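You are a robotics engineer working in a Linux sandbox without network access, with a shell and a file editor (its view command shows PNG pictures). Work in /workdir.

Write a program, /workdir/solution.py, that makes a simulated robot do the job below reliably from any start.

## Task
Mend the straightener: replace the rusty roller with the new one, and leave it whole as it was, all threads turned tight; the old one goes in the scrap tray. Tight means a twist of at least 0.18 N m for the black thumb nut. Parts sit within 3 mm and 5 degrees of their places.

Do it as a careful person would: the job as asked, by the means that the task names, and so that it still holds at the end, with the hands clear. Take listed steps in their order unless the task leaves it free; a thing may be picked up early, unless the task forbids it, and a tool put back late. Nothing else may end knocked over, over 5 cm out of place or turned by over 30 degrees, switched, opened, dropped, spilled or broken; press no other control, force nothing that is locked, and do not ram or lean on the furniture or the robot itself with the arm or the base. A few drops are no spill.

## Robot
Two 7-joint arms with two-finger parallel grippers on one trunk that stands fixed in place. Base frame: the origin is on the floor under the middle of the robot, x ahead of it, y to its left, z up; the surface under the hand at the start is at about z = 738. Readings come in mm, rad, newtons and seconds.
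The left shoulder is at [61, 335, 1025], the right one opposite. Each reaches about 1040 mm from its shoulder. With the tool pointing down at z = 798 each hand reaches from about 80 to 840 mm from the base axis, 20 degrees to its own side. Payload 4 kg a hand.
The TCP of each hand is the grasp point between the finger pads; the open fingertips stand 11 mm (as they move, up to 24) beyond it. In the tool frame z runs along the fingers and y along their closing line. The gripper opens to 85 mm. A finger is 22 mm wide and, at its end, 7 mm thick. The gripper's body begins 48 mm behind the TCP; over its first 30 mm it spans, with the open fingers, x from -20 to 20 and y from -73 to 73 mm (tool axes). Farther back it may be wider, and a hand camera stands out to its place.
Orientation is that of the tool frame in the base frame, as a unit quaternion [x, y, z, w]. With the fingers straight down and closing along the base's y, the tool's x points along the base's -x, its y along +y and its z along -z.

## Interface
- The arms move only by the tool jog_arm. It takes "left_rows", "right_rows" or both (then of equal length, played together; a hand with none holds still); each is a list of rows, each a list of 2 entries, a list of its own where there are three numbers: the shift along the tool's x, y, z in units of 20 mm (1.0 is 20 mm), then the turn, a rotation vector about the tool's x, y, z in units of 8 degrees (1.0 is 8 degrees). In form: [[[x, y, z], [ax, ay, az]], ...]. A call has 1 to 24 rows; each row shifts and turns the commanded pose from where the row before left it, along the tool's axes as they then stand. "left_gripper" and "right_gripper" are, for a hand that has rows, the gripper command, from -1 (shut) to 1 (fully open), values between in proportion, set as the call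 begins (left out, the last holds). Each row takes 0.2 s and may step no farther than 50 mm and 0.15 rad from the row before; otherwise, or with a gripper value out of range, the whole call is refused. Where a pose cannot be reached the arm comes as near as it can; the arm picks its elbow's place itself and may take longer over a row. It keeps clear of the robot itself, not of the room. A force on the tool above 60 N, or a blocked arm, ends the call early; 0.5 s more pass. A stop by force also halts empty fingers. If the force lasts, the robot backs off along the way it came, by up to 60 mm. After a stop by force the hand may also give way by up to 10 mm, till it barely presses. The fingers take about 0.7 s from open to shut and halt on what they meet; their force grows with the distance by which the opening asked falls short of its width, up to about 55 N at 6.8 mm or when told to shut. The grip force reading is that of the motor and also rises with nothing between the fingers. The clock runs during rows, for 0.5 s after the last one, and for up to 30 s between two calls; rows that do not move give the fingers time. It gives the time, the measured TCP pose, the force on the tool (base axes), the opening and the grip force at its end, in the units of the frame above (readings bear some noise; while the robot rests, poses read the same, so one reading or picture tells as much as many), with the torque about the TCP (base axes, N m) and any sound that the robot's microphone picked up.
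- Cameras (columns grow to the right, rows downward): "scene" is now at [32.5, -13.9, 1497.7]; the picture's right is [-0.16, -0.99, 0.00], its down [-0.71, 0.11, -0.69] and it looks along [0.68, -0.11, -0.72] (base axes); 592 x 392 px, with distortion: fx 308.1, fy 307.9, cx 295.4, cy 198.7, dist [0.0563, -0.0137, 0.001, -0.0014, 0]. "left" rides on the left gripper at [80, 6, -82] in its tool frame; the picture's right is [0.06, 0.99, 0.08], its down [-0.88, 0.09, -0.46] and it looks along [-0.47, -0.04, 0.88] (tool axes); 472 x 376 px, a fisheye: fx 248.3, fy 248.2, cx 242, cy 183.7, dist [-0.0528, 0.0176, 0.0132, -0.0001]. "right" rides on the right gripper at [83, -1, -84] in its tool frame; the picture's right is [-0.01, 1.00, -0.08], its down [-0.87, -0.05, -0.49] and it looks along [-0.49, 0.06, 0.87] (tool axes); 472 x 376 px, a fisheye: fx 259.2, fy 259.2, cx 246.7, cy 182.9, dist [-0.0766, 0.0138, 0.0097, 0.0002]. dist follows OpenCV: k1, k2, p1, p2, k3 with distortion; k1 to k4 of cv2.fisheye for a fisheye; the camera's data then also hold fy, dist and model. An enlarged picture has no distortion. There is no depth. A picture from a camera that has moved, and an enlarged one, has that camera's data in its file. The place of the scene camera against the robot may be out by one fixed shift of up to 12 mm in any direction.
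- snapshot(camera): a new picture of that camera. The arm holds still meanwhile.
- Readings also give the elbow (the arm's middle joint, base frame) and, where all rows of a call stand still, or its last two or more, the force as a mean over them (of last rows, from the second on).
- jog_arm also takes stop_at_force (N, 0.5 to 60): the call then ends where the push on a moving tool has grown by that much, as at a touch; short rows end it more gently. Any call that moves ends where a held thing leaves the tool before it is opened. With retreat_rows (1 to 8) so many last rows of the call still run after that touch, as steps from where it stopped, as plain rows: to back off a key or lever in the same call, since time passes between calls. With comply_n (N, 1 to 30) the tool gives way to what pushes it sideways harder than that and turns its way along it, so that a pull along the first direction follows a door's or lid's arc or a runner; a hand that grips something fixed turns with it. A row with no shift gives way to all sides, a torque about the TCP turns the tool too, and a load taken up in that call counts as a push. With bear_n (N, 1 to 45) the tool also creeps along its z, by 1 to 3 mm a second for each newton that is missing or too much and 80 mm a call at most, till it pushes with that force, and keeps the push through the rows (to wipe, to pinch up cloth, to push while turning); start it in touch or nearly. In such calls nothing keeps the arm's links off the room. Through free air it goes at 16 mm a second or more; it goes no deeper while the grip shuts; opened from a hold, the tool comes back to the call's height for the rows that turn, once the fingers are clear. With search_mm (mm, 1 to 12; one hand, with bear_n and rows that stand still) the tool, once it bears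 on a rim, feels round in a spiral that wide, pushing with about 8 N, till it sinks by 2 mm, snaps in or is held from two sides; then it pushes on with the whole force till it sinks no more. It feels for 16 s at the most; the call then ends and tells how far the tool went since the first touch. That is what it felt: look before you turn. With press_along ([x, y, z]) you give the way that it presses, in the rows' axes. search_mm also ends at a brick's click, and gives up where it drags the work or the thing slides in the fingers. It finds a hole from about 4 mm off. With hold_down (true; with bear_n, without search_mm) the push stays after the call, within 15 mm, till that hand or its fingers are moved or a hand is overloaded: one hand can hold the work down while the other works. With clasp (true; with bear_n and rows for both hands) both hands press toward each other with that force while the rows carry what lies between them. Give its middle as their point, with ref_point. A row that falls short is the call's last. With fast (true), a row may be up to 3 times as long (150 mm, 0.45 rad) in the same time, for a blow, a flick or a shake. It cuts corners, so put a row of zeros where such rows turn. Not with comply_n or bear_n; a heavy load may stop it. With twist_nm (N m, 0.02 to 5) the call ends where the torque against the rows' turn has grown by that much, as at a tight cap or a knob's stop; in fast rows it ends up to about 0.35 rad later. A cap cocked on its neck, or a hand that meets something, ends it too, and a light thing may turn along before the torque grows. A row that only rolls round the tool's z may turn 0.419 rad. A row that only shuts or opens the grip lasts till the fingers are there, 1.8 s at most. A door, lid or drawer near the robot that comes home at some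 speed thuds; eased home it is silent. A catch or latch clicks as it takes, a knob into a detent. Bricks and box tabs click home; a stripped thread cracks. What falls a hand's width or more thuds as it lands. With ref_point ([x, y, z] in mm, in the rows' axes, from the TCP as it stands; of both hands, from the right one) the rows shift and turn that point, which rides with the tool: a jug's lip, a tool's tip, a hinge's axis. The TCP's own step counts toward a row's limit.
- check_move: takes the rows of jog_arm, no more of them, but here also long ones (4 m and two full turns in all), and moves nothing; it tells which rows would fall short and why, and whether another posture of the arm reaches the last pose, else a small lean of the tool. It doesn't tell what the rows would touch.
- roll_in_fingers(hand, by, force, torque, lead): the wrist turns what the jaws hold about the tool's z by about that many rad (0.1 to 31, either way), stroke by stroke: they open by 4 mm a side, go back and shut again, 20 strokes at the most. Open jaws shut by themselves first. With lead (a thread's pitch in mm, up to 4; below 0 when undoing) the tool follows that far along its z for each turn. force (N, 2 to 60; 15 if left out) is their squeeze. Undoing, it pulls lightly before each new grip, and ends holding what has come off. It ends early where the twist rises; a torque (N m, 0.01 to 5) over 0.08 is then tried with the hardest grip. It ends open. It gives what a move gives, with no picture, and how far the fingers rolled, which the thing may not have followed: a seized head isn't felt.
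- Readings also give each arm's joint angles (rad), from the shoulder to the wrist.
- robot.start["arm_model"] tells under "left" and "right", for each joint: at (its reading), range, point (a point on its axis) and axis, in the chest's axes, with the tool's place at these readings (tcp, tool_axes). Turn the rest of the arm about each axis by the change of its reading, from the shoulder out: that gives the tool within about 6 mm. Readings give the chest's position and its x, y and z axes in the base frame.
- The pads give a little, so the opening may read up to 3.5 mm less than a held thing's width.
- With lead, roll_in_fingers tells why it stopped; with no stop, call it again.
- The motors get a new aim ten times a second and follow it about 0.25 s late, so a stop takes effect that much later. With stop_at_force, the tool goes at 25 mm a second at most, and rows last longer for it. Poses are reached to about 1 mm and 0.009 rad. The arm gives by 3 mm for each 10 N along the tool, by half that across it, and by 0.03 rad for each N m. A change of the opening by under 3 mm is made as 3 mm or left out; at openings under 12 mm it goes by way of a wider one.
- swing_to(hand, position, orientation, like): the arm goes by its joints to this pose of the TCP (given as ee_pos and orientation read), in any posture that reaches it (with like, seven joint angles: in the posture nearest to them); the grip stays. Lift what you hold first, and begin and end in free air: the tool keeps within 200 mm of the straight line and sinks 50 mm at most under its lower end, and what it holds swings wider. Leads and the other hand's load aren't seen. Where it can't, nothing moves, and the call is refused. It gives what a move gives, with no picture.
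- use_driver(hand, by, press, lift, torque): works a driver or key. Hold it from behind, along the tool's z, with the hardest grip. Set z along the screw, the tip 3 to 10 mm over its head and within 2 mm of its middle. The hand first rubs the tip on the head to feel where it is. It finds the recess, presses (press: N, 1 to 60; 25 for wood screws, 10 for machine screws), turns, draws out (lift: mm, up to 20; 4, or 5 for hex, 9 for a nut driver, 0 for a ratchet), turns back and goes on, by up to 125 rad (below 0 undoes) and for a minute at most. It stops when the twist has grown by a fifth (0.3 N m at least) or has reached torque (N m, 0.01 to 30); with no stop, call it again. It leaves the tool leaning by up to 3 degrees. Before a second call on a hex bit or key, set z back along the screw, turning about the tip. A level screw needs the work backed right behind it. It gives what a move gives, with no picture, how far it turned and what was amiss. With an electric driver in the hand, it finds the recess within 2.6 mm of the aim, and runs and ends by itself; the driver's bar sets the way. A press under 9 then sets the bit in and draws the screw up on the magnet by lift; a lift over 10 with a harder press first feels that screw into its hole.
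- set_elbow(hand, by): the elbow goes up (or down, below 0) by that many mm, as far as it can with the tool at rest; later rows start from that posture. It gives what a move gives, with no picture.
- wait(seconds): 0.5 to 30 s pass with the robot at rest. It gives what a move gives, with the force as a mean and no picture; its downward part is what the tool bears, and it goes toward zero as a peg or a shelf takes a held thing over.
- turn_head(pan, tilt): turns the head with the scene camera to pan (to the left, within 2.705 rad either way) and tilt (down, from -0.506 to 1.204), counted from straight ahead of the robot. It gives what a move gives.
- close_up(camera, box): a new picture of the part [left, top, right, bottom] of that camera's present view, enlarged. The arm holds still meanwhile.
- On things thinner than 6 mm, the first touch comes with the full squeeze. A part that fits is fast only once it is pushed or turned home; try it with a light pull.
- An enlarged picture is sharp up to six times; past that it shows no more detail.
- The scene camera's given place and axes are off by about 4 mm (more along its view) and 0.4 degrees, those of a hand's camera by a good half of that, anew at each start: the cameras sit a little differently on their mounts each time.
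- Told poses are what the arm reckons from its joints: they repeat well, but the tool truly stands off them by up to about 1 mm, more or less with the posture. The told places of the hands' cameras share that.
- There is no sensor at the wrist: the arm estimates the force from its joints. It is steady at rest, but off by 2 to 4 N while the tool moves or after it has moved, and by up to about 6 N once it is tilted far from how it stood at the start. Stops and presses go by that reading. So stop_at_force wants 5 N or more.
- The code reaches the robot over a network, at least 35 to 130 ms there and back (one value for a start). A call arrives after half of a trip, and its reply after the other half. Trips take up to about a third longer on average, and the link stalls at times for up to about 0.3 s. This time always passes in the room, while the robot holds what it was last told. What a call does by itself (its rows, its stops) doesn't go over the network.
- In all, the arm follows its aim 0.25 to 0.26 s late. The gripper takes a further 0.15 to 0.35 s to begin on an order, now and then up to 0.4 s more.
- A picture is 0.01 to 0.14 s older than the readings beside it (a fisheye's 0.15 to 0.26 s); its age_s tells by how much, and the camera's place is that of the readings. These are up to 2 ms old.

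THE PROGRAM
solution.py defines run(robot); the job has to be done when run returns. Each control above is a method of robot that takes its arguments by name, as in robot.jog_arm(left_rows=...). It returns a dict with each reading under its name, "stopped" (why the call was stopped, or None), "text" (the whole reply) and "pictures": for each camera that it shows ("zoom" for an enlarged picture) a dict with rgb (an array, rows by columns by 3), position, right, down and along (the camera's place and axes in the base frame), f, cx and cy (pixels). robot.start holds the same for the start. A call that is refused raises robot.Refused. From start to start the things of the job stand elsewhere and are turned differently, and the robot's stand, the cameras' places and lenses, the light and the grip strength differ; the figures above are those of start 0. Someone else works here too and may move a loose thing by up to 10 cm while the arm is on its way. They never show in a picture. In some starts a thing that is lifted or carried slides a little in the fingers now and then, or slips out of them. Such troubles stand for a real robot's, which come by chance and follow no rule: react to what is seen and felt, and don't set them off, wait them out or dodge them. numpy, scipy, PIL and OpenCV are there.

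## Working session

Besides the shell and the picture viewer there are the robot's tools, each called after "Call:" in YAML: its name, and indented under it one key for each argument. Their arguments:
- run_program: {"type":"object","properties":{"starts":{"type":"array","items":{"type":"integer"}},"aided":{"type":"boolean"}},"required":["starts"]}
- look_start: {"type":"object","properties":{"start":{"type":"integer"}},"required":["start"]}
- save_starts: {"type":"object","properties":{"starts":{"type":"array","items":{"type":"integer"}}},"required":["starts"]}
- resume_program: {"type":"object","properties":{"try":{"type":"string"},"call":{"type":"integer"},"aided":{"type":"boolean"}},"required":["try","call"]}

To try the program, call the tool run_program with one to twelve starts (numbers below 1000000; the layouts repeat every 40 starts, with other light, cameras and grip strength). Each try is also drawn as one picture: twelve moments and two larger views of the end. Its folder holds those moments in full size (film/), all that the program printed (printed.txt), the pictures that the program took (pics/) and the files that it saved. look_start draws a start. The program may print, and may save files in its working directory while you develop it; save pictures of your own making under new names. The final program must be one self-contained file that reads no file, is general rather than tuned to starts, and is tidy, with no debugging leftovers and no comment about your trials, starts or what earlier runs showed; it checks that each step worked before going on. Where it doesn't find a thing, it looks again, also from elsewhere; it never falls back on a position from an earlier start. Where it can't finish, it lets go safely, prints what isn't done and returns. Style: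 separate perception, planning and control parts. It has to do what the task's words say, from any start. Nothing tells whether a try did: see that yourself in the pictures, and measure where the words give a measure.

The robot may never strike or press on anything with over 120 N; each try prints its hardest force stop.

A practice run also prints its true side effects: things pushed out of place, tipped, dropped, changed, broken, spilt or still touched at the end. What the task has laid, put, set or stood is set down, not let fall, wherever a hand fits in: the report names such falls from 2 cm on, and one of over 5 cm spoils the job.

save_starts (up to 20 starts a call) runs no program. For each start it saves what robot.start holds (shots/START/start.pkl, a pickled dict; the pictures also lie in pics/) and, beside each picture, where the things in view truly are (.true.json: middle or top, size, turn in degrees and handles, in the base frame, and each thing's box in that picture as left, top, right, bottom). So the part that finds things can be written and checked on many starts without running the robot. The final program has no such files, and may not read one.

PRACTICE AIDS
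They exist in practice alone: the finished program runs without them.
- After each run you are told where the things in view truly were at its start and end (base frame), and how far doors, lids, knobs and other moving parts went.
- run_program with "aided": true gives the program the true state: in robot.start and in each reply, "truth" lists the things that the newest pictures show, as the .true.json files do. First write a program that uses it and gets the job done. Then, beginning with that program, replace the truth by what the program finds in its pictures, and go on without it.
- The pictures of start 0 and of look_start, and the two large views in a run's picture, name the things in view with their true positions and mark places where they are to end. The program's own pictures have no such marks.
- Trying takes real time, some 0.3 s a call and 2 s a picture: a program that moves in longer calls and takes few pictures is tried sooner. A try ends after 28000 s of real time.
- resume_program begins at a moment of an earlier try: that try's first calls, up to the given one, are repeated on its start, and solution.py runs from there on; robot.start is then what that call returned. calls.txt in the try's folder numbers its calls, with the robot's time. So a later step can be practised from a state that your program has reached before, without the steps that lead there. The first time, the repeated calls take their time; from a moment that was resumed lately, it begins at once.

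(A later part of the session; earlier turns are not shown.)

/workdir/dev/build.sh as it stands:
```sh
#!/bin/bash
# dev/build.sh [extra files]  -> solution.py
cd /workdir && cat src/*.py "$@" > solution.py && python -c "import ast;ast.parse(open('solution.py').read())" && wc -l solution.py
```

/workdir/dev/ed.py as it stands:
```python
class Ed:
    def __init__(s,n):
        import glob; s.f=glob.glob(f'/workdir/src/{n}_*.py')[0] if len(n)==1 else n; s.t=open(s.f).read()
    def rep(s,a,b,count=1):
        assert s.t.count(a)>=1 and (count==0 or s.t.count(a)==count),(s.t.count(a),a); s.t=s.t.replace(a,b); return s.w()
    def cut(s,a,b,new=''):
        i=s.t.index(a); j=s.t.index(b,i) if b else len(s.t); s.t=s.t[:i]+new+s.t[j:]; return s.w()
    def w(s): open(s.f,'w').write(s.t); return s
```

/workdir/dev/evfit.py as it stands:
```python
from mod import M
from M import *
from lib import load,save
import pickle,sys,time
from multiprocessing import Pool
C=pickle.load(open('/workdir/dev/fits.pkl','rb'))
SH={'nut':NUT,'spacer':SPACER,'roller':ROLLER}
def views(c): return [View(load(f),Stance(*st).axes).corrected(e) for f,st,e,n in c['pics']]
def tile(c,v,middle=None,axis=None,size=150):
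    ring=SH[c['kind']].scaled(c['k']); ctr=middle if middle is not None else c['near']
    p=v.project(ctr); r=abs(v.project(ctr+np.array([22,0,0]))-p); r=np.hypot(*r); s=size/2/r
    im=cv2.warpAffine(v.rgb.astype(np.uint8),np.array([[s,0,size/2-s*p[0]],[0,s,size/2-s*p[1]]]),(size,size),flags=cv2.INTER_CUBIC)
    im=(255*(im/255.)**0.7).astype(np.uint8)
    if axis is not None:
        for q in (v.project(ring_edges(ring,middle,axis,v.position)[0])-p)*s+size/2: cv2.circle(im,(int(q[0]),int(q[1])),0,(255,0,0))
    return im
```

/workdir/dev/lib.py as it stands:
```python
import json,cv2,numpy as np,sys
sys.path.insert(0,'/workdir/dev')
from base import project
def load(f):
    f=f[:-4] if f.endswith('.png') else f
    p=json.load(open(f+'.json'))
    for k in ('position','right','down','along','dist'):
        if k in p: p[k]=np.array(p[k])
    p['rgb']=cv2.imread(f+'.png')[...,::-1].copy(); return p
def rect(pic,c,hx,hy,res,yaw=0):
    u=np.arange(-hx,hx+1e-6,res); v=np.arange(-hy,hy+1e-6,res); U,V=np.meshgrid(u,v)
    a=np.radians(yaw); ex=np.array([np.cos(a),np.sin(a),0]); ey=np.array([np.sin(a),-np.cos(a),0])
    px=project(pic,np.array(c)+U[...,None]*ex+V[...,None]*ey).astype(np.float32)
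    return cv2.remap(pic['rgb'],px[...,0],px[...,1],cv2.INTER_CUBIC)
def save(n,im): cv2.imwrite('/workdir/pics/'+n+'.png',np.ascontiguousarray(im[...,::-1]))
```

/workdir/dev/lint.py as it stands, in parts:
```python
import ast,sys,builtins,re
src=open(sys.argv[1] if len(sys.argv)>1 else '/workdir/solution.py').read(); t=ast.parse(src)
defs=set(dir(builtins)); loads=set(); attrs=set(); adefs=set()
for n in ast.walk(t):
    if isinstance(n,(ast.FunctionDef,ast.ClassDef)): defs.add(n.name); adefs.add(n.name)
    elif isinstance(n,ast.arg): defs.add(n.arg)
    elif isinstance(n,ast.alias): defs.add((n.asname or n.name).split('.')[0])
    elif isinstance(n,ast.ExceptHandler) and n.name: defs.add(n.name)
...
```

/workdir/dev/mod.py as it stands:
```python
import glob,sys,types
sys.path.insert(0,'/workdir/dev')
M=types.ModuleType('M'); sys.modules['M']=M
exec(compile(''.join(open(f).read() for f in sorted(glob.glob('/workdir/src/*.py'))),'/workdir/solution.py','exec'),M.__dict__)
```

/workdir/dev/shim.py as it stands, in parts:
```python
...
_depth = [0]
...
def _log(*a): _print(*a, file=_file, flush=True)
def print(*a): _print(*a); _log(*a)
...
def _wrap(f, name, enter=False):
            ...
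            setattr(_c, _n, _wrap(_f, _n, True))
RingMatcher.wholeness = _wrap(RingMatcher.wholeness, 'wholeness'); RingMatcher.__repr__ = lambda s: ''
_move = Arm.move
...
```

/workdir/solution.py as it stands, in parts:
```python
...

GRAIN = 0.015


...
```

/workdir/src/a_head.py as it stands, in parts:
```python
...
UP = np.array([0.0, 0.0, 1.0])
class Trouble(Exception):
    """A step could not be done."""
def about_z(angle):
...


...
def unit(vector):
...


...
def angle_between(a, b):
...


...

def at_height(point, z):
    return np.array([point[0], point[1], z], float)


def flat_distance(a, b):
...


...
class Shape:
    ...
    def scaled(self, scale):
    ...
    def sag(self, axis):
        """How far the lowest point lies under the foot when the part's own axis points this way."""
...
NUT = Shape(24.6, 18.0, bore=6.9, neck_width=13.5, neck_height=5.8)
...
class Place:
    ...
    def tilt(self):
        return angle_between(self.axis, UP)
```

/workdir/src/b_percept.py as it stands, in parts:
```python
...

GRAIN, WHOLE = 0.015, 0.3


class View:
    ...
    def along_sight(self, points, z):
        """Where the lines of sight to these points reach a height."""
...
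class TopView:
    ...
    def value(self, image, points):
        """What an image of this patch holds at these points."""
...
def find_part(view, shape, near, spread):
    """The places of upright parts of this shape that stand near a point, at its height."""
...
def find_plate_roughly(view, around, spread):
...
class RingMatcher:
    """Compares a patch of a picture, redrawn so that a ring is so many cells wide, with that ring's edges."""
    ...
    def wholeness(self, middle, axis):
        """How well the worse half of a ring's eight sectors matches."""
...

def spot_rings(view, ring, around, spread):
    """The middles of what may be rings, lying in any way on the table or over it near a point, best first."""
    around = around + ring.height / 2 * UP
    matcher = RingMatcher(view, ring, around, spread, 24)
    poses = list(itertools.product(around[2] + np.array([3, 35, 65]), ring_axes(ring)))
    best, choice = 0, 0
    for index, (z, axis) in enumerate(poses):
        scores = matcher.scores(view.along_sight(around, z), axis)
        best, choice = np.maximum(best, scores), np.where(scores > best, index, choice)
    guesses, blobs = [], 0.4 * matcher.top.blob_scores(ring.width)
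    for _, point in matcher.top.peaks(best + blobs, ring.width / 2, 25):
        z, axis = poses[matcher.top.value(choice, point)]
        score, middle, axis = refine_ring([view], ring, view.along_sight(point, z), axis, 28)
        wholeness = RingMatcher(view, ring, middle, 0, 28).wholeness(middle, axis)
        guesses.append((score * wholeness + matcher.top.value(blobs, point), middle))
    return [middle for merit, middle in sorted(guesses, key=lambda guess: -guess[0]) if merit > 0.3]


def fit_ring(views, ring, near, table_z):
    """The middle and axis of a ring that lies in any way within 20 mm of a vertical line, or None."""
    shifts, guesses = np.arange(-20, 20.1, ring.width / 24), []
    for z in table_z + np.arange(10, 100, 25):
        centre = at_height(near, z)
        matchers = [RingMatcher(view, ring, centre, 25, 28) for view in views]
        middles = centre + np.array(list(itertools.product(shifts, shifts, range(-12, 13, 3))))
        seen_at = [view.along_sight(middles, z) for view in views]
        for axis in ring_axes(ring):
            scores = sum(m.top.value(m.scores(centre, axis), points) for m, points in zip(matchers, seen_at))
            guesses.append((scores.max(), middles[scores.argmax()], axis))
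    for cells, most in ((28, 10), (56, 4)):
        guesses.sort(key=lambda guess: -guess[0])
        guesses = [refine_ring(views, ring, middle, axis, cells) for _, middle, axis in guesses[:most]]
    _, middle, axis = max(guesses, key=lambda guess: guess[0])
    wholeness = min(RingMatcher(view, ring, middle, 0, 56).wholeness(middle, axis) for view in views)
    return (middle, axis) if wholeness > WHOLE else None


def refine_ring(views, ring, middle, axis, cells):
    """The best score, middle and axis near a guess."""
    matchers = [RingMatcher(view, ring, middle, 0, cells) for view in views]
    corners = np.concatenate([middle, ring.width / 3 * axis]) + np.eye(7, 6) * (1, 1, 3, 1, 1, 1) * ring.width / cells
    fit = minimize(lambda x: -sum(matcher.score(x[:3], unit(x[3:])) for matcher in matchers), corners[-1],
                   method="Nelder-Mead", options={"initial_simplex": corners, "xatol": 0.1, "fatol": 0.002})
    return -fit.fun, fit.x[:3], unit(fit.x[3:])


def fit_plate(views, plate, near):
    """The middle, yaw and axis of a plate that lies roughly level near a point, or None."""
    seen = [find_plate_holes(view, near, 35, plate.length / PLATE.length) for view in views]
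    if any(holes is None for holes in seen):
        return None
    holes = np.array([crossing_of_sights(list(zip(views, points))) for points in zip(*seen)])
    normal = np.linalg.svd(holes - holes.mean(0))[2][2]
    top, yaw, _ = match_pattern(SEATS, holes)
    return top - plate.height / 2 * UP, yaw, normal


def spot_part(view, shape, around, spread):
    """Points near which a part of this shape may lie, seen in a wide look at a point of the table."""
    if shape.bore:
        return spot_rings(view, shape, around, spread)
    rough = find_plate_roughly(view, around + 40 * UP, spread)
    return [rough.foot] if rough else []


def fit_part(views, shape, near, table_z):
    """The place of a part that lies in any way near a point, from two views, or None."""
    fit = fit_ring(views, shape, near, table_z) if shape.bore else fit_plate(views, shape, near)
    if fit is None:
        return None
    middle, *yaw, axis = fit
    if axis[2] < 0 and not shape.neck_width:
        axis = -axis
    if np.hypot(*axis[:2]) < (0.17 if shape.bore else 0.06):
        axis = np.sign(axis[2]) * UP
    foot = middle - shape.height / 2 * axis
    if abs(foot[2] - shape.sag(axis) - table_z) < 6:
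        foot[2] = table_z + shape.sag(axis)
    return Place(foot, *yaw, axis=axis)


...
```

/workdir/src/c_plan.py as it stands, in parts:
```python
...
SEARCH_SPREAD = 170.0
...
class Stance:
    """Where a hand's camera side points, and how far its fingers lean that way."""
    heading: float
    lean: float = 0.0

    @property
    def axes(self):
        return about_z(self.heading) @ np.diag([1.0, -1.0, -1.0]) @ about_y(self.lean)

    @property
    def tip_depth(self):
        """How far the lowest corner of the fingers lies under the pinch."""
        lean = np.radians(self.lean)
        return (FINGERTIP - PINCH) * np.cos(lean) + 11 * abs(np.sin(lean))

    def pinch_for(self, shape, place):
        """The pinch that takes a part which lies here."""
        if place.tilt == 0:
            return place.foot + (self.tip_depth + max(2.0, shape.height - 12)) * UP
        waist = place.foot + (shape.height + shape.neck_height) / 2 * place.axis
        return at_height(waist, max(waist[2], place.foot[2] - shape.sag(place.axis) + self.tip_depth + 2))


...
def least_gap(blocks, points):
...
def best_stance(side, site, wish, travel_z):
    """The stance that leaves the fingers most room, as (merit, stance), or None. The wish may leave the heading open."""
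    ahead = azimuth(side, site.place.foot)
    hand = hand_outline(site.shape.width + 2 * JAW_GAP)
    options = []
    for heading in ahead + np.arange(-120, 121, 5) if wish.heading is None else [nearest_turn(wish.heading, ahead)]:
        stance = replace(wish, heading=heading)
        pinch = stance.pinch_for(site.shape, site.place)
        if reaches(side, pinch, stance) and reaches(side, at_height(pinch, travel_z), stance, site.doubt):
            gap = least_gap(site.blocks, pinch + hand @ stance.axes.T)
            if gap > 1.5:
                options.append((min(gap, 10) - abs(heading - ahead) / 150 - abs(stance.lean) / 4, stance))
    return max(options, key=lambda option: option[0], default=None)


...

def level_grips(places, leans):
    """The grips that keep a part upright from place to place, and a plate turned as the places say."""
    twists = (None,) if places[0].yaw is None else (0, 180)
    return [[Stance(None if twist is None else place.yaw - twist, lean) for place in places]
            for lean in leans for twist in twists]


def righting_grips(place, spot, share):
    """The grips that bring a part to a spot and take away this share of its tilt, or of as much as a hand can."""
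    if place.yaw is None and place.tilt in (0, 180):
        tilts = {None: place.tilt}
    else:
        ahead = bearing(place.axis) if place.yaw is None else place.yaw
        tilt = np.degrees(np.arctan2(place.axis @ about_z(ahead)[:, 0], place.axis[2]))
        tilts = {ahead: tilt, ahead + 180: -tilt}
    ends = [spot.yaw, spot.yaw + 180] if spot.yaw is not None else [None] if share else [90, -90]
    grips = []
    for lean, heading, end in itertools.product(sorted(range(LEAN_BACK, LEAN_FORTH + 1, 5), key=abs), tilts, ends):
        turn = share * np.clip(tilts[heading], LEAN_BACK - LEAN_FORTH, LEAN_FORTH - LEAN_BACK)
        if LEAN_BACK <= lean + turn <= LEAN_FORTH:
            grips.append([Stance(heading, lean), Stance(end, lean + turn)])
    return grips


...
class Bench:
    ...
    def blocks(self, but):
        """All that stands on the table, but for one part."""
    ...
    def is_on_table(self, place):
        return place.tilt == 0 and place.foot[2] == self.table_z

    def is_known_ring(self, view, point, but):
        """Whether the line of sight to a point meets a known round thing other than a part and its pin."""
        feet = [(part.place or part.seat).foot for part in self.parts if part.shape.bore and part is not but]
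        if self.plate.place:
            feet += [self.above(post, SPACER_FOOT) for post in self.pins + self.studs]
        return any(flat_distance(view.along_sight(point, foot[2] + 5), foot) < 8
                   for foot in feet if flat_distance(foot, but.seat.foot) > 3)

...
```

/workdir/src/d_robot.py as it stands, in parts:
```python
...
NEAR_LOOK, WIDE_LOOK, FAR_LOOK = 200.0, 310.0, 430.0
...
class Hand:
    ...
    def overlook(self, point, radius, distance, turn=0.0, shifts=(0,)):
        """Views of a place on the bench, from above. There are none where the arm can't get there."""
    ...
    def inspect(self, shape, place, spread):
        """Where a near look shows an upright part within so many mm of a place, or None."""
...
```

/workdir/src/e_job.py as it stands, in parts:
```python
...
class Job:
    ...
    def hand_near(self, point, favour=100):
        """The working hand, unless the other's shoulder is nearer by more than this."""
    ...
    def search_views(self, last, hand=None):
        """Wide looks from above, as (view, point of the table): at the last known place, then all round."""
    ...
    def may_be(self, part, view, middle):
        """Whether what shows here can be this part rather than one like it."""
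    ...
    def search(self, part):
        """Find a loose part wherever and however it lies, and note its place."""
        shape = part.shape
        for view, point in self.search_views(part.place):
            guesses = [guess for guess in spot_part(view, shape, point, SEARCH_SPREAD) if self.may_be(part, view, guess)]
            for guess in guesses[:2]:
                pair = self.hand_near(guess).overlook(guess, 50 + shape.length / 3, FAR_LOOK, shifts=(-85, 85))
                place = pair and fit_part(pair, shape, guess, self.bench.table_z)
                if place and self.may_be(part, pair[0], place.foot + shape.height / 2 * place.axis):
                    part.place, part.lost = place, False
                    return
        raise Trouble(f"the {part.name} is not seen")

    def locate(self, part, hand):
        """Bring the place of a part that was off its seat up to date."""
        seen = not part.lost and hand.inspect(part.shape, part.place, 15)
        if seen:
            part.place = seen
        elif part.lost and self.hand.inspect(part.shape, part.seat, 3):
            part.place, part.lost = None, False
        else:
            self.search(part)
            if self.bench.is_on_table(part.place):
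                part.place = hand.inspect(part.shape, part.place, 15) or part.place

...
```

```bash
cd /workdir && dev/py - <<'E'
from ed import Ed
a=Ed('a')
a.rep('''    @property
    def tiers(self):''','''    @property
    def is_plain_ring(self):
        return self.bore > 0 and self.neck_width == 0

    @property
    def tiers(self):''')
a.rep('''def at_height(point, z):''','''def best_first(options):
    """Tuples that begin with their merit, in its order."""
    return sorted(options, key=lambda option: -option[0])


def at_height(point, z):''')
b=Ed('b')
b.rep("GRAIN, WHOLE = 0.015, 0.3\n","GRAIN = 0.015\n")
b.cut('''        score, middle, axis = refine_ring([view], ring, view.along_sight(point, z), axis, 28)''','def fit_ring','''        score, wholeness, middle = judge_ring(view, ring, view.along_sight(point, z), axis, 28)
        guesses.append((score * wholeness + matcher.top.value(blobs, point), middle))
    return [middle for merit, middle in best_first(guesses) if merit > 0.3]


''')
b.cut('''    for cells, most in ((28, 10), (56, 4)):''','def fit_plate','''    guesses = best_first(refine_ring(views, ring, *pose, 28) for _, *pose in best_first(guesses)[:10])
    _, middle, axis = guesses[0]
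    flipped = refine_ring(views, ring, middle + ring.neck_height * axis, -axis, 28)
    _, middle, axis = best_first(refine_ring(views, ring, *pose, 56) for _, *pose in guesses[:3] + [flipped])[0]
    return (middle, axis) if all(judge_ring(view, ring, middle, axis, 56)[1] > 0.2 for view in views) else None


''')
b.rep('''def spot_rings(view''','''def refine_ring(views, ring, middle, axis, cells):
    """The best score, middle and axis near a guess."""
    matchers = [RingMatcher(view, ring, middle, 0, cells) for view in views]
    corners = np.concatenate([middle, ring.width / 3 * axis]) + np.eye(7, 6) * (1, 1, 3, 1, 1, 1) * ring.width / cells
    fit = minimize(lambda x: -sum(matcher.score(x[:3], unit(x[3:])) for matcher in matchers), corners[-1],
                   method="Nelder-Mead", options={"initial_simplex": corners, "xatol": 0.1, "fatol": 0.002})
    return -fit.fun, fit.x[:3], unit(fit.x[3:])


def judge_ring(view, ring, middle, axis, cells):
    """The score, wholeness and middle of the ring that fits one view best near a guess."""
    score, middle, axis = refine_ring([view], ring, middle, axis, cells)
    return score, RingMatcher(view, ring, middle, 0, cells).wholeness(middle, axis), middle


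def spot_rings(view''')
b.cut('def spot_part','    fit = fit_ring(views','''def spot_part(view, shape, around, spread):
    """Points near which a part of this shape may lie, seen in a wide look at a point of the table."""
    if shape.bore:
        yield from (place.foot + shape.height / 2 * UP for place in find_part(view, shape, around, spread))
        yield from spot_rings(view, shape, around, spread)
    elif rough := find_plate_roughly(view, around + 40 * UP, spread):
        yield rough.foot


def fit_part(views, shape, near, table_z):
    """The place of a part that lies in any way near a point, from two views, or None."""
    if shape.is_plain_ring:
        standing = [find_part(view, shape, at_height(near, table_z), 20) for view in views]
        for one, other in itertools.product(*standing):
            if flat_distance(one.foot, other.foot) < 2.5:
                return one
''')
b.rep("(0.17 if shape.bore else 0.06)","(0.4 if shape.bore else 0.06)")
c=Ed('c')
c.rep('''    """Where a hand's camera side points, and how far its fingers lean that way."""
    heading: float
    lean: float = 0.0
''','''    """Where a hand's camera side points, how far its fingers lean that way, and how far that way they grip a part."""
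    heading: float
    lean: float = 0.0
    shift: float = 0.0
''')
c.rep("            return place.foot + (self.tip_depth + max(2.0, shape.height - 12)) * UP","            return place.foot + about_z(self.heading) @ (self.shift, 0, self.tip_depth + max(2.0, shape.height - 12))")
c.rep('''                options.append((min(gap, 10) - abs(heading - ahead) / 150 - abs(stance.lean) / 4, stance))''','''                awkwardness = abs(heading - ahead) / 150 + abs(stance.lean) / 4 + abs(stance.shift) / 2
                options.append((min(gap, 10) - awkwardness, stance))''')
c.cut('def level_grips','def righting_grips','''def level_grips(shape, places, leans):
    """The grips that keep a part upright from place to place, and a plate turned as the places say."""
    twists = (None,) if shape.bore else (0, 180)
    shifts = (0, 3, -3) if shape.is_plain_ring else (0,)
    return [[Stance(None if twist is None else place.yaw - twist, lean, shift) for place in places]
            for lean, twist, shift in itertools.product(leans, twists, shifts)]


''')
c.rep('''        return place.tilt == 0 and place.foot[2] == self.table_z
''','''        return place.tilt == 0 and abs(place.foot[2] - self.table_z) < 0.5

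    def bears(self, part, place):
        """Whether the table or a known thing is close under a part at this place."""
        under = place.foot - (part.shape.sag(place.axis) + 12) * UP
        if under[2] < self.table_z:
            return under[2] > self.table_z - 20
        return least_gap(self.blocks(part), under[None]) < part.shape.width + part.shape.length / 2
''')
e=Ed('e')
e.rep("level_grips(places, leans)","level_grips(part.shape, places, leans)")
e.cut('''        shape = part.shape
        for view, point in self.search_views''','''        raise Trouble(f"the {part.name} is not seen")''','''        bench, shape = self.bench, part.shape
        for view, point in self.search_views(part.place):
            guesses = (each for each in spot_part(view, shape, point, SEARCH_SPREAD) if self.may_be(part, view, each))
            for guess in itertools.islice(guesses, 4):
                pair = self.hand_near(guess).overlook(guess, 50 + shape.length / 3, FAR_LOOK, shifts=(-85, 85))
                place = pair and fit_part(pair, shape, guess, bench.table_z)
                if place and bench.bears(part, place) and self.may_be(part, pair[0], place.middle(shape)):
                    part.place, part.lost = place, False
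                    return
''')
e.rep("seen = not part.lost and hand.inspect(part.shape, part.place, 15)","seen = not part.lost and self.bench.is_on_table(part.place) and hand.inspect(part.shape, part.place, 15)")
a=Ed('a')
a.rep('''        return angle_between(self.axis, UP)
''','''        return angle_between(self.axis, UP)

    def middle(self, shape):
        return self.foot + shape.height / 2 * self.axis
''')
Ed('b').rep("(place.foot + shape.height / 2 * UP for place in find_part","(place.middle(shape) for place in find_part")
s=Ed('/workdir/dev/shim.py')
s.rep("RingMatcher.wholeness = _wrap(RingMatcher.wholeness, 'wholeness'); RingMatcher.__repr__ = lambda s: ''","""_judge = judge_ring
def judge_ring(*a):
    r = _judge(*a)
    if a[-1] > 28: _log(' ' * _depth[0] + '= wholeness -> %.2f' % r[1])
    return r""")
E
cat > /tmp/b.py <<'E'
from evfit import *
def ev(i):
    c=C[i]; V=views(c); ring=SH[c['kind']].scaled(c['k'])
    p=fit_part(V,ring,c['near'],c['tz'])
    if p or c['true']: return f"{i} {c['kind']} true {c['true'] and c['true'][3]} "+(f"tilt {p.tilt:.0f} z {p.foot[2]-ring.sag(p.axis)-c['tz']:.0f}" if p else 'None')
if __name__=='__main__':
    cv2.setNumThreads(1)
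    print('; '.join(filter(None,Pool(2).map(ev,range(len(C))))))
E
time OMP_NUM_THREADS=1 dev/py /tmp/b.py
```

```text
0 nut true 0 tilt 0 z 0; 1 nut true 0 tilt 0 z 0; 2 nut true 0 tilt 0 z 0; 3 nut true 180 tilt 180 z 0; 10 nut true 180 None; 14 nut true 0 None; 29 nut true 0 tilt 0 z 0; 30 nut true 0 tilt 0 z 0; 32 nut true 0 tilt 0 z 0; 33 nut true 0 tilt 0 z 0; 34 nut true 180 tilt 180 z 0; 35 nut true 47 tilt 47 z 0; 36 nut true 0 tilt 0 z 0; 37 nut true 0 tilt 0 z 0; 38 nut true 180 tilt 180 z 0; 39 nut true 47 tilt 47 z 0; 40 nut true 0 tilt 0 z 0; 41 nut true 90 tilt 90 z 0; 42 nut true 0 tilt 0 z 0; 43 nut true 0 tilt 0 z 0; 45 roller true 0 tilt 0 z 0; 46 spacer true 180 tilt 0 z 0; 47 nut true 0 tilt 0 z 0; 49 roller true 0 tilt 0 z 0; 50 spacer true 180 tilt 0 z 0; 59 nut true 90 tilt 90 z 0; 61 nut true 47 tilt 46 z 0; 62 nut true 0 tilt 0 z 0; 63 nut true 47 tilt 50 z 0; 66 nut true 90 tilt 92 z 0; 71 nut true 90 tilt 90 z 0; 82 nut true 90 tilt 91 z 0; 85 nut true 0 tilt 0 z 0; 87 nut true None tilt 101 z 0; 90 nut true 90 tilt 90 z 0; 94 nut true 90 tilt 90 z 0; 105 nut true 90 tilt 89 z 0; 110 nut true 90 tilt 91 z 0; 111 nut true None tilt 87 z 37; 115 nut true 90 tilt 90 z 0
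real	4m13.222s
user	8m17.382s
sys	0m0.200s
```

```bash
cd /workdir && cat > /tmp/a.py <<'E'
from evfit import *
rows=[]
for i in (10,87,111):
    c=C[i]; V=views(c); r=fit_ring(V,NUT.scaled(c['k']),c['near'],c['tz'])
    rows.append(np.vstack([cv2.resize(v.rgb.astype(np.uint8),(220,220),interpolation=cv2.INTER_AREA) for v in V]))
    if r: rows.append(np.vstack([tile(c,v,*r,size=220) for v in V])); print(i,[judge_ring(v,NUT.scaled(c['k']),*r,56)[:2] for v in V])
save('f1',np.hstack(rows))
E
dev/py /tmp/a.py; grep -o "('black thumb nut'[^)]*)[^)]*)" runs/020_start23/log.txt | tail -8
```

```text
87 [(np.float64(0.6816105963753573), np.float64(0.3669652815439123)), (np.float64(0.7123513921106492), np.float64(0.2855165992509895))]
111 [(np.float64(0.5856796222150177), np.float64(0.2356084610661858)), (np.float64(0.7252530846132207), np.float64(0.29299793157934917))]
('black thumb nut', (727.0, -60.0, 817.0), 134.0, 0)
('black thumb nut', (692.0, -239.0, 815.0), -101.0, 0)
('black thumb nut', (660.0, -41.0, 741.0), -1.0, 0)
('black thumb nut', (465.0, -137.0, 745.0), 147.0, 90)
```

View /workdir/pics/f1.png

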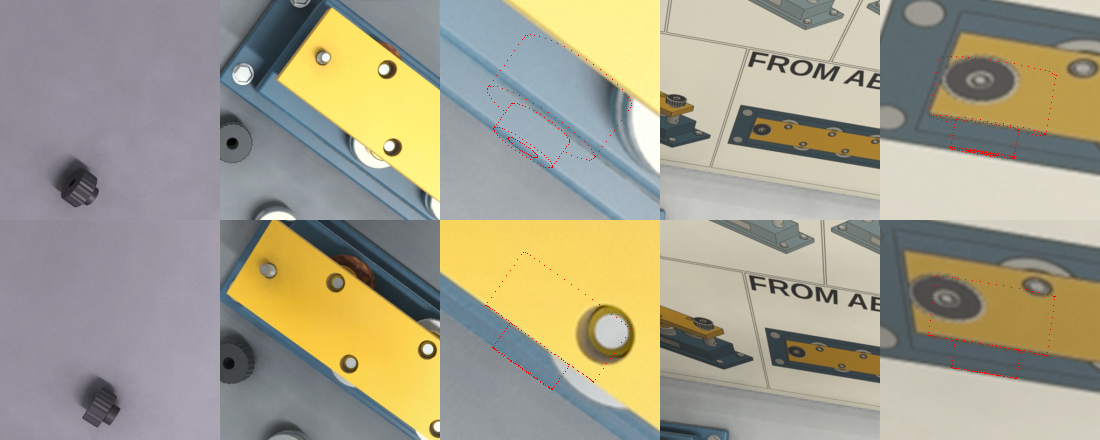

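```bash
cd /workdir && dev/py - <<'E'
from ed import Ed
c=Ed('c')
c.cut('    def bears(self','    def is_known_ring','''    def can_lie_at(self, part, place):
        """Whether a part at this place is outside all known things, with the table or one of them close under it."""
        shape, blocks = part.shape, self.blocks(part)
        under = place.foot - (shape.sag(place.axis) + 12) * UP
        if shape.bore and least_gap(blocks, place.middle(shape)[None]) <= 0:
            return False
        if under[2] < self.table_z:
            return under[2] > self.table_z - 20
        return least_gap(blocks, under[None]) < shape.width + shape.length / 2

''')
Ed('e').rep("bench.bears(","bench.can_lie_at(")
E
dev/build.sh dev/shim.py && python dev/lint.py | head
```

```text
1646 solution.py
undefined set()
unused {'pickle', '__getattr__'}
unknown attrs {'as_matrix', 'fun', 'swing_to', 'wait', 'add', 'jog_arm', 'as_rotvec', 'process_time', 'close_up', 'apply', 'wraps', 'snapshot', 'turn_head'}
long [257, 478, 706, 1350, 1586, 1588, 1603, 1606, 1610, 1622, 1627, 1634]
```

Call:
run_program:
  starts: [17,18,19,20,21,22,23,24,25,26,27,28]
  aided: true

```text
start 17: the program ran to its end; ended at 1241 s after 595 calls; force stops 0; side effects: none; picture: runs/021_start17/film.png
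truly, at the start (base frame, mm): roller middle [637.0, -57.0, 750.0], turned -85.0 degrees; roller middle [690.0, -45.0, 779.0], turned -77.0 degrees; roller middle [702.0, -96.0, 779.0], turned -77.0 degrees; yellow top plate middle [709.0, -67.0, 802.0], turned -77.0 degrees; black thumb nut middle [691.0, 10.0, 816.0], turned -176.0 degrees; black thumb nut middle [728.0, -145.0, 817.0], turned -45.0 degrees; scrap top [592.0, 158.0, 746.0], turned -81.0 degrees; scrap tray middle [592.0, 158.0, 757.0], turned -81.0 degrees
truly, at the end (base frame, mm): roller middle [723.0, -64.0, 779.0], turned -92.0 degrees; roller middle [690.0, -45.0, 779.0], turned -77.0 degrees; roller middle [702.0, -96.0, 779.0], turned -77.0 degrees; brass spacer middle [702.0, -96.0, 791.0], turned -77.0 degrees; yellow top plate middle [710.0, -67.0, 802.0], turned -76.0 degrees; black thumb nut middle [691.0, 10.0, 816.0], turned -30.0 degrees; black thumb nut middle [728.0, -145.0, 816.0], turned 100.0 degrees; rusty roller middle [593.0, 159.0, 753.0], turned -45.0 degrees; scrap top [592.0, 158.0, 746.0], turned -81.0 degrees
While trying to put the new roller on: the new roller is not in the fingers
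The first thumb nut is down and tight with 0.41 N m.
The second thumb nut is down and tight with 0.37 N m.
The straightener is mended.

start 18: the program ran to its end; ended at 875 s after 486 calls; force stops 0; side effects: none; picture: runs/021_start18/film.png
truly, at the start (base frame, mm): roller middle [614.0, -153.0, 754.0], turned 134.0 degrees; roller middle [577.0, -7.0, 784.0], turned -86.0 degrees; yellow top plate middle [589.0, 20.0, 807.0], turned -86.0 degrees; black thumb nut middle [584.0, 100.0, 821.0], turned -150.0 degrees; black thumb nut middle [594.0, -60.0, 821.0], turned 70.0 degrees; rusty roller middle [574.0, 45.0, 784.0], turned -86.0 degrees; scrap top [695.0, 267.0, 751.0], turned -44.0 degrees; scrap tray middle [695.0, 267.0, 761.0], turned -44.0 degrees; leaflet middle [759.0, -80.0, 875.0], turned -85.0 degrees
truly, at the end (base frame, mm): roller middle [602.0, 21.0, 784.0], turned -86.0 degrees; roller middle [606.0, -31.0, 784.0], turned -86.0 degrees; roller middle [574.0, 45.0, 784.0], turned 118.0 degrees; brass spacer middle [574.0, 45.0, 796.0], turned -92.0 degrees; roller middle [577.0, -7.0, 784.0], turned -86.0 degrees; brass spacer middle [577.0, -7.0, 796.0], turned -86.0 degrees; yellow top plate middle [589.0, 21.0, 807.0], turned -86.0 degrees; black thumb nut middle [584.0, 100.0, 820.0], turned -56.0 degrees; black thumb nut middle [594.0, -60.0, 820.0], turned -75.0 degrees; rusty roller middle [694.0, 268.0, 758.0], turned 13.0 degrees; scrap top [695.0, 267.0, 751.0], turned -44.0 degrees
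The first thumb nut is down and tight with 0.41 N m.
The second thumb nut is down and tight with 0.40 N m.
The straightener is mended.

start 19: the program ran to its end; ended at 1042 s after 532 calls; force stops 0; side effects: none; picture: runs/021_start19/film.png
truly, at the start (base frame, mm): roller middle [541.0, -426.0, 749.0], turned 114.0 degrees; roller middle [692.0, -201.0, 783.0], turned -98.0 degrees; brass spacer middle [692.0, -201.0, 797.0], turned -98.0 degrees; yellow top plate middle [712.0, -174.0, 809.0], turned -98.0 degrees; black thumb nut middle [724.0, -83.0, 827.0], turned -63.0 degrees; black thumb nut middle [699.0, -264.0, 826.0], turned -6.0 degrees; rusty roller middle [700.0, -142.0, 783.0], turned -98.0 degrees; scrap top [639.0, 95.0, 745.0], turned -119.0 degrees; scrap tray middle [639.0, 95.0, 755.0], turned -119.0 degrees
truly, at the end (base frame, mm): roller middle [719.0, -235.0, 783.0], turned -98.0 degrees; roller middle [701.0, -142.0, 783.0], turned 117.0 degrees; roller middle [692.0, -201.0, 783.0], turned -98.0 degrees; yellow top plate middle [712.0, -173.0, 809.0], turned -98.0 degrees; black thumb nut middle [724.0, -83.0, 825.0], turned -30.0 degrees; black thumb nut middle [699.0, -264.0, 825.0], turned -28.0 degrees; rusty roller middle [639.0, 95.0, 753.0], turned -63.0 degrees; scrap top [639.0, 95.0, 745.0], turned -119.0 degrees
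While trying to put the spacer on: the spacer slid in the fingers
The first thumb nut is down and tight with 0.37 N m.
The second thumb nut is down and tight with 0.38 N m.
The straightener is mended.

start 20: the program ran to its end; ended at 899 s after 496 calls; force stops 0; side effects: none; picture: runs/021_start20/film.png
truly, at the start (base frame, mm): roller middle [534.0, -225.0, 751.0], turned -147.0 degrees; roller middle [621.0, -79.0, 784.0], turned -99.0 degrees; roller middle [612.0, -137.0, 784.0], turned -99.0 degrees; brass spacer middle [612.0, -137.0, 797.0], turned -99.0 degrees; yellow top plate middle [631.0, -110.0, 809.0], turned -99.0 degrees; black thumb nut middle [646.0, -23.0, 824.0], turned -99.0 degrees; black thumb nut middle [617.0, -198.0, 825.0], turned 47.0 degrees; scrap top [666.0, 192.0, 747.0], turned -85.0 degrees; scrap tray middle [666.0, 192.0, 757.0], turned -85.0 degrees; leaflet middle [823.0, -235.0, 868.0], turned -80.0 degrees
truly, at the end (base frame, mm): roller middle [646.0, -113.0, 784.0], turned -170.0 degrees; roller middle [636.0, -170.0, 784.0], turned -99.0 degrees; brass spacer middle [636.0, -170.0, 797.0], turned -99.0 degrees; roller middle [621.0, -79.0, 784.0], turned -99.0 degrees; roller middle [612.0, -137.0, 784.0], turned -99.0 degrees; brass spacer middle [612.0, -137.0, 797.0], turned -99.0 degrees; yellow top plate middle [631.0, -110.0, 809.0], turned -99.0 degrees; black thumb nut middle [646.0, -23.0, 824.0], turned 6.0 degrees; black thumb nut middle [617.0, -198.0, 824.0], turned 175.0 degrees; rusty roller middle [667.0, 195.0, 755.0], turned -29.0 degrees; scrap top [666.0, 192.0, 747.0], turned -85.0 degrees
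While trying to take the first thumb nut off: stopped in row 8 (right hand): the held thing left the tool; the commanded pose is now the measured one
While trying to take the second thumb nut off: stopped in row 14 (right hand): the held thing left the tool; the commanded pose is now the measured one
The first thumb nut is down and tight with 0.41 N m.
The second thumb nut is down and tight with 0.51 N m.
The straightener is mended.

start 21: the program ran to its end; ended at 1095 s after 549 calls; force stops 0; side effects: none; picture: runs/021_start21/film.png
truly, at the start (base frame, mm): roller middle [578.0, -167.0, 742.0], turned -108.0 degrees; roller middle [674.0, 1.0, 775.0], turned -78.0 degrees; roller middle [685.0, -55.0, 775.0], turned -78.0 degrees; yellow top plate middle [694.0, -24.0, 799.0], turned -78.0 degrees; black thumb nut middle [676.0, 61.0, 814.0], turned -78.0 degrees; black thumb nut middle [711.0, -109.0, 814.0], turned -78.0 degrees; scrap top [559.0, 150.0, 739.0], turned -99.0 degrees; scrap tray middle [559.0, 150.0, 749.0], turned -99.0 degrees
truly, at the end (base frame, mm): roller middle [697.0, 35.0, 775.0], turned -41.0 degrees; roller middle [708.0, -21.0, 775.0], turned -78.0 degrees; roller middle [720.0, -76.0, 775.0], turned -78.0 degrees; roller middle [674.0, 1.0, 775.0], turned -78.0 degrees; brass spacer middle [674.0, 1.0, 787.0], turned -78.0 degrees; roller middle [685.0, -55.0, 775.0], turned -78.0 degrees; brass spacer middle [685.0, -55.0, 787.0], turned -78.0 degrees; yellow top plate middle [694.0, -24.0, 799.0], turned -78.0 degrees; black thumb nut middle [676.0, 61.0, 814.0], turned -67.0 degrees; black thumb nut middle [711.0, -109.0, 814.0], turned 109.0 degrees; rusty roller middle [561.0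, 152.0, 746.0], turned -120.0 degrees; scrap top [559.0, 150.0, 739.0], turned -99.0 degrees
While trying to take the top plate off: stopped in row 6 (right hand): the held thing left the tool; the commanded pose is now the measured one
While trying to take its spacer off: stopped in row 1 (right hand): the held thing left the tool; the commanded pose is now the measured one
While trying to put the spacer on: the spacer slid in the fingers
The first thumb nut is down and tight with 0.42 N m.
The second thumb nut is down and tight with 0.48 N m.
The straightener is mended.

start 22: the program ran to its end; ended at 1205 s after 602 calls; force stops 0; side effects: none; picture: runs/021_start22/film.png
truly, at the start (base frame, mm): roller middle [669.0, -225.0, 754.0], turned 180.0 degrees; roller middle [662.0, -48.0, 786.0], turned -90.0 degrees; roller middle [661.0, -105.0, 786.0], turned -90.0 degrees; yellow top plate middle [676.0, -77.0, 811.0], turned -90.0 degrees; black thumb nut middle [677.0, 11.0, 826.0], turned -90.0 degrees; black thumb nut middle [676.0, -164.0, 827.0], turned -145.0 degrees; scrap top [635.0, 154.0, 750.0], turned -36.0 degrees; scrap tray middle [635.0, 154.0, 761.0], turned -36.0 degrees
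truly, at the end (base frame, mm): roller middle [691.0, -77.0, 786.0], turned 112.0 degrees; roller middle [691.0, -133.0, 786.0], turned -90.0 degrees; roller middle [662.0, -48.0, 786.0], turned -90.0 degrees; brass spacer middle [662.0, -48.0, 799.0], turned -90.0 degrees; roller middle [661.0, -105.0, 786.0], turned -90.0 degrees; brass spacer middle [661.0, -105.0, 799.0], turned -90.0 degrees; yellow top plate middle [677.0, -77.0, 811.0], turned -90.0 degrees; black thumb nut middle [677.0, 11.0, 826.0], turned 141.0 degrees; black thumb nut middle [676.0, -164.0, 826.0], turned 60.0 degrees; rusty roller middle [636.0, 154.0, 758.0], turned -52.0 degrees; scrap top [635.0, 154.0, 750.0], turned -36.0 degrees
While trying to take the first thumb nut off: the right hand did not get to its goal
While trying to take the first thumb nut off: stopped in row 8 (right hand): the arm was blocked; the commanded pose is now the measured one
The first thumb nut is down and tight with 0.40 N m.
While trying to screw the second thumb nut tight: the second thumb nut is not in the fingers
The second thumb nut is down and tight with 0.40 N m.
The straightener is mended.

start 23: the program ran to its end; ended at 2855 s after 1381 calls; force stops 0; side effects: none; picture: runs/021_start23/film.png
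truly, at the start (base frame, mm): roller middle [618.0, -96.0, 740.0], turned 40.0 degrees; roller middle [700.0, -118.0, 774.0], turned -101.0 degrees; brass spacer middle [700.0, -118.0, 787.0], turned -101.0 degrees; roller middle [689.0, -176.0, 774.0], turned -101.0 degrees; brass spacer middle [689.0, -176.0, 787.0], turned -101.0 degrees; yellow top plate middle [710.0, -150.0, 800.0], turned -101.0 degrees; black thumb nut middle [727.0, -60.0, 817.0], turned 134.0 degrees; black thumb nut middle [692.0, -239.0, 815.0], turned -101.0 degrees; scrap top [853.0, 89.0, 736.0], turned -123.0 degrees; scrap tray middle [853.0, 89.0, 747.0], turned -123.0 degrees
truly, at the end (base frame, mm): roller middle [618.0, -96.0, 740.0], turned 40.0 degrees; roller middle [700.0, -118.0, 774.0], turned -101.0 degrees; brass spacer middle [700.0, -118.0, 787.0], turned -101.0 degrees; roller middle [689.0, -176.0, 774.0], turned -101.0 degrees; brass spacer middle [689.0, -176.0, 787.0], turned -101.0 degrees; yellow top plate middle [710.0, -150.0, 800.0], turned -101.0 degrees; black thumb nut middle [615.0, -61.0, 745.0], turned -42.0 degrees; black thumb nut middle [692.0, -239.0, 815.0], turned -101.0 degrees; scrap top [853.0, 89.0, 736.0], turned -123.0 degrees
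While trying to take the first thumb nut off: stopped in row 6 (right hand): the held thing left the tool; the commanded pose is now the measured one
While trying to take the first thumb nut off: the first thumb nut is not seen
While trying to take the first thumb nut off: the first thumb nut is not seen
While trying to take the first thumb nut off: the first thumb nut is not seen
While trying to take the first thumb nut off: the first thumb nut is not seen
While trying to take the first thumb nut off: the first thumb nut is not seen
While trying to take the first thumb nut off: the first thumb nut is not seen
Not done: take the first thumb nut off; take the second thumb nut off; take the top plate off; find the rusty roller; find the new roller; take its spacer off; put the rusty roller in the scrap tray; put the new roller on; put the spacer on; put the top plate on; screw the first thumb nut tight; screw the second thumb nut tight

start 24: the program ran to its end; ended at 975 s after 485 calls; force stops 0; side effects: none; picture: runs/021_start24/film.png
truly, at the start (base frame, mm): roller middle [536.0, -183.0, 747.0], turned -128.0 degrees; roller middle [621.0, -50.0, 778.0], turned -92.0 degrees; roller middle [619.0, -104.0, 778.0], turned -92.0 degrees; yellow top plate middle [634.0, -78.0, 802.0], turned -92.0 degrees; black thumb nut middle [636.0, 6.0, 816.0], turned -92.0 degrees; black thumb nut middle [631.0, -161.0, 816.0], turned -92.0 degrees; scrap top [544.0, 118.0, 744.0], turned -66.0 degrees; scrap tray middle [544.0, 118.0, 755.0], turned -66.0 degrees; leaflet middle [812.0, -181.0, 883.0], turned -93.0 degrees
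truly, at the end (base frame, mm): roller middle [648.0, -78.0, 778.0], turned -147.0 degrees; roller middle [646.0, -132.0, 778.0], turned -92.0 degrees; roller middle [621.0, -50.0, 778.0], turned -92.0 degrees; brass spacer middle [621.0, -50.0, 790.0], turned -92.0 degrees; roller middle [619.0, -104.0, 778.0], turned -92.0 degrees; brass spacer middle [619.0, -104.0, 790.0], turned -92.0 degrees; yellow top plate middle [634.0, -77.0, 802.0], turned -92.0 degrees; black thumb nut middle [636.0, 6.0, 816.0], turned -12.0 degrees; black thumb nut middle [631.0, -161.0, 816.0], turned -18.0 degrees; rusty roller middle [545.0, 118.0, 751.0], turned -47.0 degrees; scrap top [544.0, 118.0, 744.0], turned -66.0 degrees
The first thumb nut is down and tight with 0.46 N m.
The second thumb nut is down and tight with 0.42 N m.
The straightener is mended.

start 25: the program ran to its end; ended at 879 s after 464 calls; force stops 0; side effects: none; picture: runs/021_start25/film.png
truly, at the start (base frame, mm): roller middle [500.0, -175.0, 740.0], turned 90.0 degrees; roller middle [618.0, -64.0, 774.0], turned -100.0 degrees; roller middle [608.0, -122.0, 774.0], turned -100.0 degrees; yellow top plate middle [628.0, -96.0, 799.0], turned -100.0 degrees; black thumb nut middle [644.0, -7.0, 815.0], turned -100.0 degrees; black thumb nut middle [613.0, -185.0, 816.0], turned -73.0 degrees; scrap top [610.0, 170.0, 736.0], turned -64.0 degrees; leaflet middle [788.0, -221.0, 863.0], turned -98.0 degrees; scrap tray middle [610.0, 170.0, 746.0], turned -64.0 degrees
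truly, at the end (base frame, mm): roller middle [653.0, -40.0, 774.0], turned 137.0 degrees; roller middle [633.0, -156.0, 774.0], turned -100.0 degrees; roller middle [618.0, -64.0, 774.0], turned -100.0 degrees; brass spacer middle [618.0, -64.0, 787.0], turned -100.0 degrees; roller middle [608.0, -122.0, 774.0], turned -100.0 degrees; brass spacer middle [608.0, -122.0, 787.0], turned -100.0 degrees; yellow top plate middle [629.0, -96.0, 799.0], turned -100.0 degrees; black thumb nut middle [644.0, -7.0, 815.0], turned 71.0 degrees; black thumb nut middle [613.0, -185.0, 815.0], turned -1.0 degrees; rusty roller middle [611.0, 171.0, 744.0], turned -115.0 degrees; scrap top [610.0, 170.0, 736.0], turned -64.0 degrees
While trying to put the rusty roller in the scrap tray: the fingers find no room for the rusty roller
The first thumb nut is down and tight with 0.38 N m.
The second thumb nut is down and tight with 0.38 N m.
The straightener is mended.

start 26: the program ran to its end; ended at 908 s after 476 calls; force stops 0; side effects: none; picture: runs/021_start26/film.png
truly, at the start (base frame, mm): roller middle [682.0, -116.0, 772.0], turned -81.0 degrees; roller middle [640.0, -447.0, 741.0], turned 65.0 degrees; yellow top plate middle [701.0, -140.0, 796.0], turned -81.0 degrees; black thumb nut middle [687.0, -58.0, 810.0], turned -81.0 degrees; black thumb nut middle [714.0, -223.0, 810.0], turned 47.0 degrees; rusty roller middle [691.0, -169.0, 772.0], turned -81.0 degrees; scrap top [644.0, 132.0, 738.0], turned -121.0 degrees; scrap tray middle [644.0, 132.0, 748.0], turned -121.0 degrees
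truly, at the end (base frame, mm): roller middle [682.0, -116.0, 772.0], turned -81.0 degrees; roller middle [691.0, -170.0, 772.0], turned 85.0 degrees; yellow top plate middle [701.0, -140.0, 796.0], turned -81.0 degrees; black thumb nut middle [687.0, -58.0, 810.0], turned 88.0 degrees; black thumb nut middle [714.0, -223.0, 810.0], turned -28.0 degrees; rusty roller middle [646.0, 132.0, 745.0], turned -62.0 degrees; scrap top [644.0, 132.0, 738.0], turned -121.0 degrees
The first thumb nut is down and tight with 0.40 N m.
The second thumb nut is down and tight with 0.37 N m.
The straightener is mended.

start 27: the program ran to its end; ended at 887 s after 477 calls; force stops 0; side effects: none; picture: runs/021_start27/film.png
truly, at the start (base frame, mm): roller middle [572.0, -222.0, 750.0], turned 15.0 degrees; brass spacer middle [607.0, -10.0, 798.0], turned -86.0 degrees; roller middle [611.0, -70.0, 784.0], turned -86.0 degrees; brass spacer middle [611.0, -70.0, 798.0], turned -86.0 degrees; yellow top plate middle [624.0, -39.0, 811.0], turned -86.0 degrees; black thumb nut middle [619.0, 53.0, 826.0], turned -4.0 degrees; black thumb nut middle [630.0, -131.0, 826.0], turned -86.0 degrees; rusty roller middle [607.0, -10.0, 784.0], turned -86.0 degrees; scrap top [571.0, 245.0, 746.0], turned -115.0 degrees; scrap tray middle [571.0, 245.0, 756.0], turned -115.0 degrees
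truly, at the end (base frame, mm): roller middle [644.0, -98.0, 784.0], turned -86.0 degrees; roller middle [607.0, -10.0, 784.0], turned 8.0 degrees; brass spacer middle [607.0, -9.0, 798.0], turned -87.0 degrees; roller middle [611.0, -70.0, 784.0], turned -86.0 degrees; brass spacer middle [611.0, -70.0, 798.0], turned -86.0 degrees; yellow top plate middle [625.0, -38.0, 810.0], turned -86.0 degrees; black thumb nut middle [619.0, 53.0, 826.0], turned -70.0 degrees; black thumb nut middle [630.0, -131.0, 826.0], turned 49.0 degrees; rusty roller middle [570.0, 248.0, 754.0], turned -2.0 degrees; scrap top [571.0, 245.0, 746.0], turned -115.0 degrees; scrap tray middle [571.0, 245.0, 756.0], turned -115.0 degrees
While trying to take the top plate off: stopped in row 4 (right hand): the held thing left the tool; the commanded pose is now the measured one
While trying to put the top plate on: the top plate is not in the fingers
The first thumb nut is down and tight with 0.37 N m.
The second thumb nut is down and tight with 0.38 N m.
The straightener is mended.

start 28: the program ran to its end; ended at 1042 s after 548 calls; force stops 0; side effects: none; picture: runs/021_start28/film.png
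truly, at the start (base frame, mm): roller middle [581.0, -354.0, 754.0], turned -178.0 degrees; roller middle [597.0, -240.0, 785.0], turned -94.0 degrees; yellow top plate middle [612.0, -214.0, 808.0], turned -94.0 degrees; black thumb nut middle [618.0, -133.0, 824.0], turned -94.0 degrees; black thumb nut middle [607.0, -296.0, 822.0], turned -94.0 degrees; rusty roller middle [600.0, -187.0, 785.0], turned -94.0 degrees; scrap top [654.0, 61.0, 751.0], turned -104.0 degrees; scrap tray middle [654.0, 61.0, 762.0], turned -104.0 degrees
truly, at the end (base frame, mm): roller middle [622.0, -268.0, 785.0], turned -94.0 degrees; roller middle [600.0, -187.0, 785.0], turned -175.0 degrees; brass spacer middle [601.0, -187.0, 797.0], turned -94.0 degrees; roller middle [597.0, -240.0, 785.0], turned -94.0 degrees; brass spacer middle [597.0, -240.0, 797.0], turned -94.0 degrees; yellow top plate middle [613.0, -214.0, 808.0], turned -94.0 degrees; black thumb nut middle [618.0, -133.0, 822.0], turned 64.0 degrees; black thumb nut middle [607.0, -296.0, 822.0], turned -13.0 degrees; rusty roller middle [655.0, 61.0, 758.0], turned -55.0 degrees; scrap top [654.0, 61.0, 751.0], turned -104.0 degrees
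While trying to put the new roller on: the new roller is not in the fingers
The first thumb nut is down and tight with 0.41 N m.
The second thumb nut is down and tight with 0.37 N m.
The straightener is mended.
```

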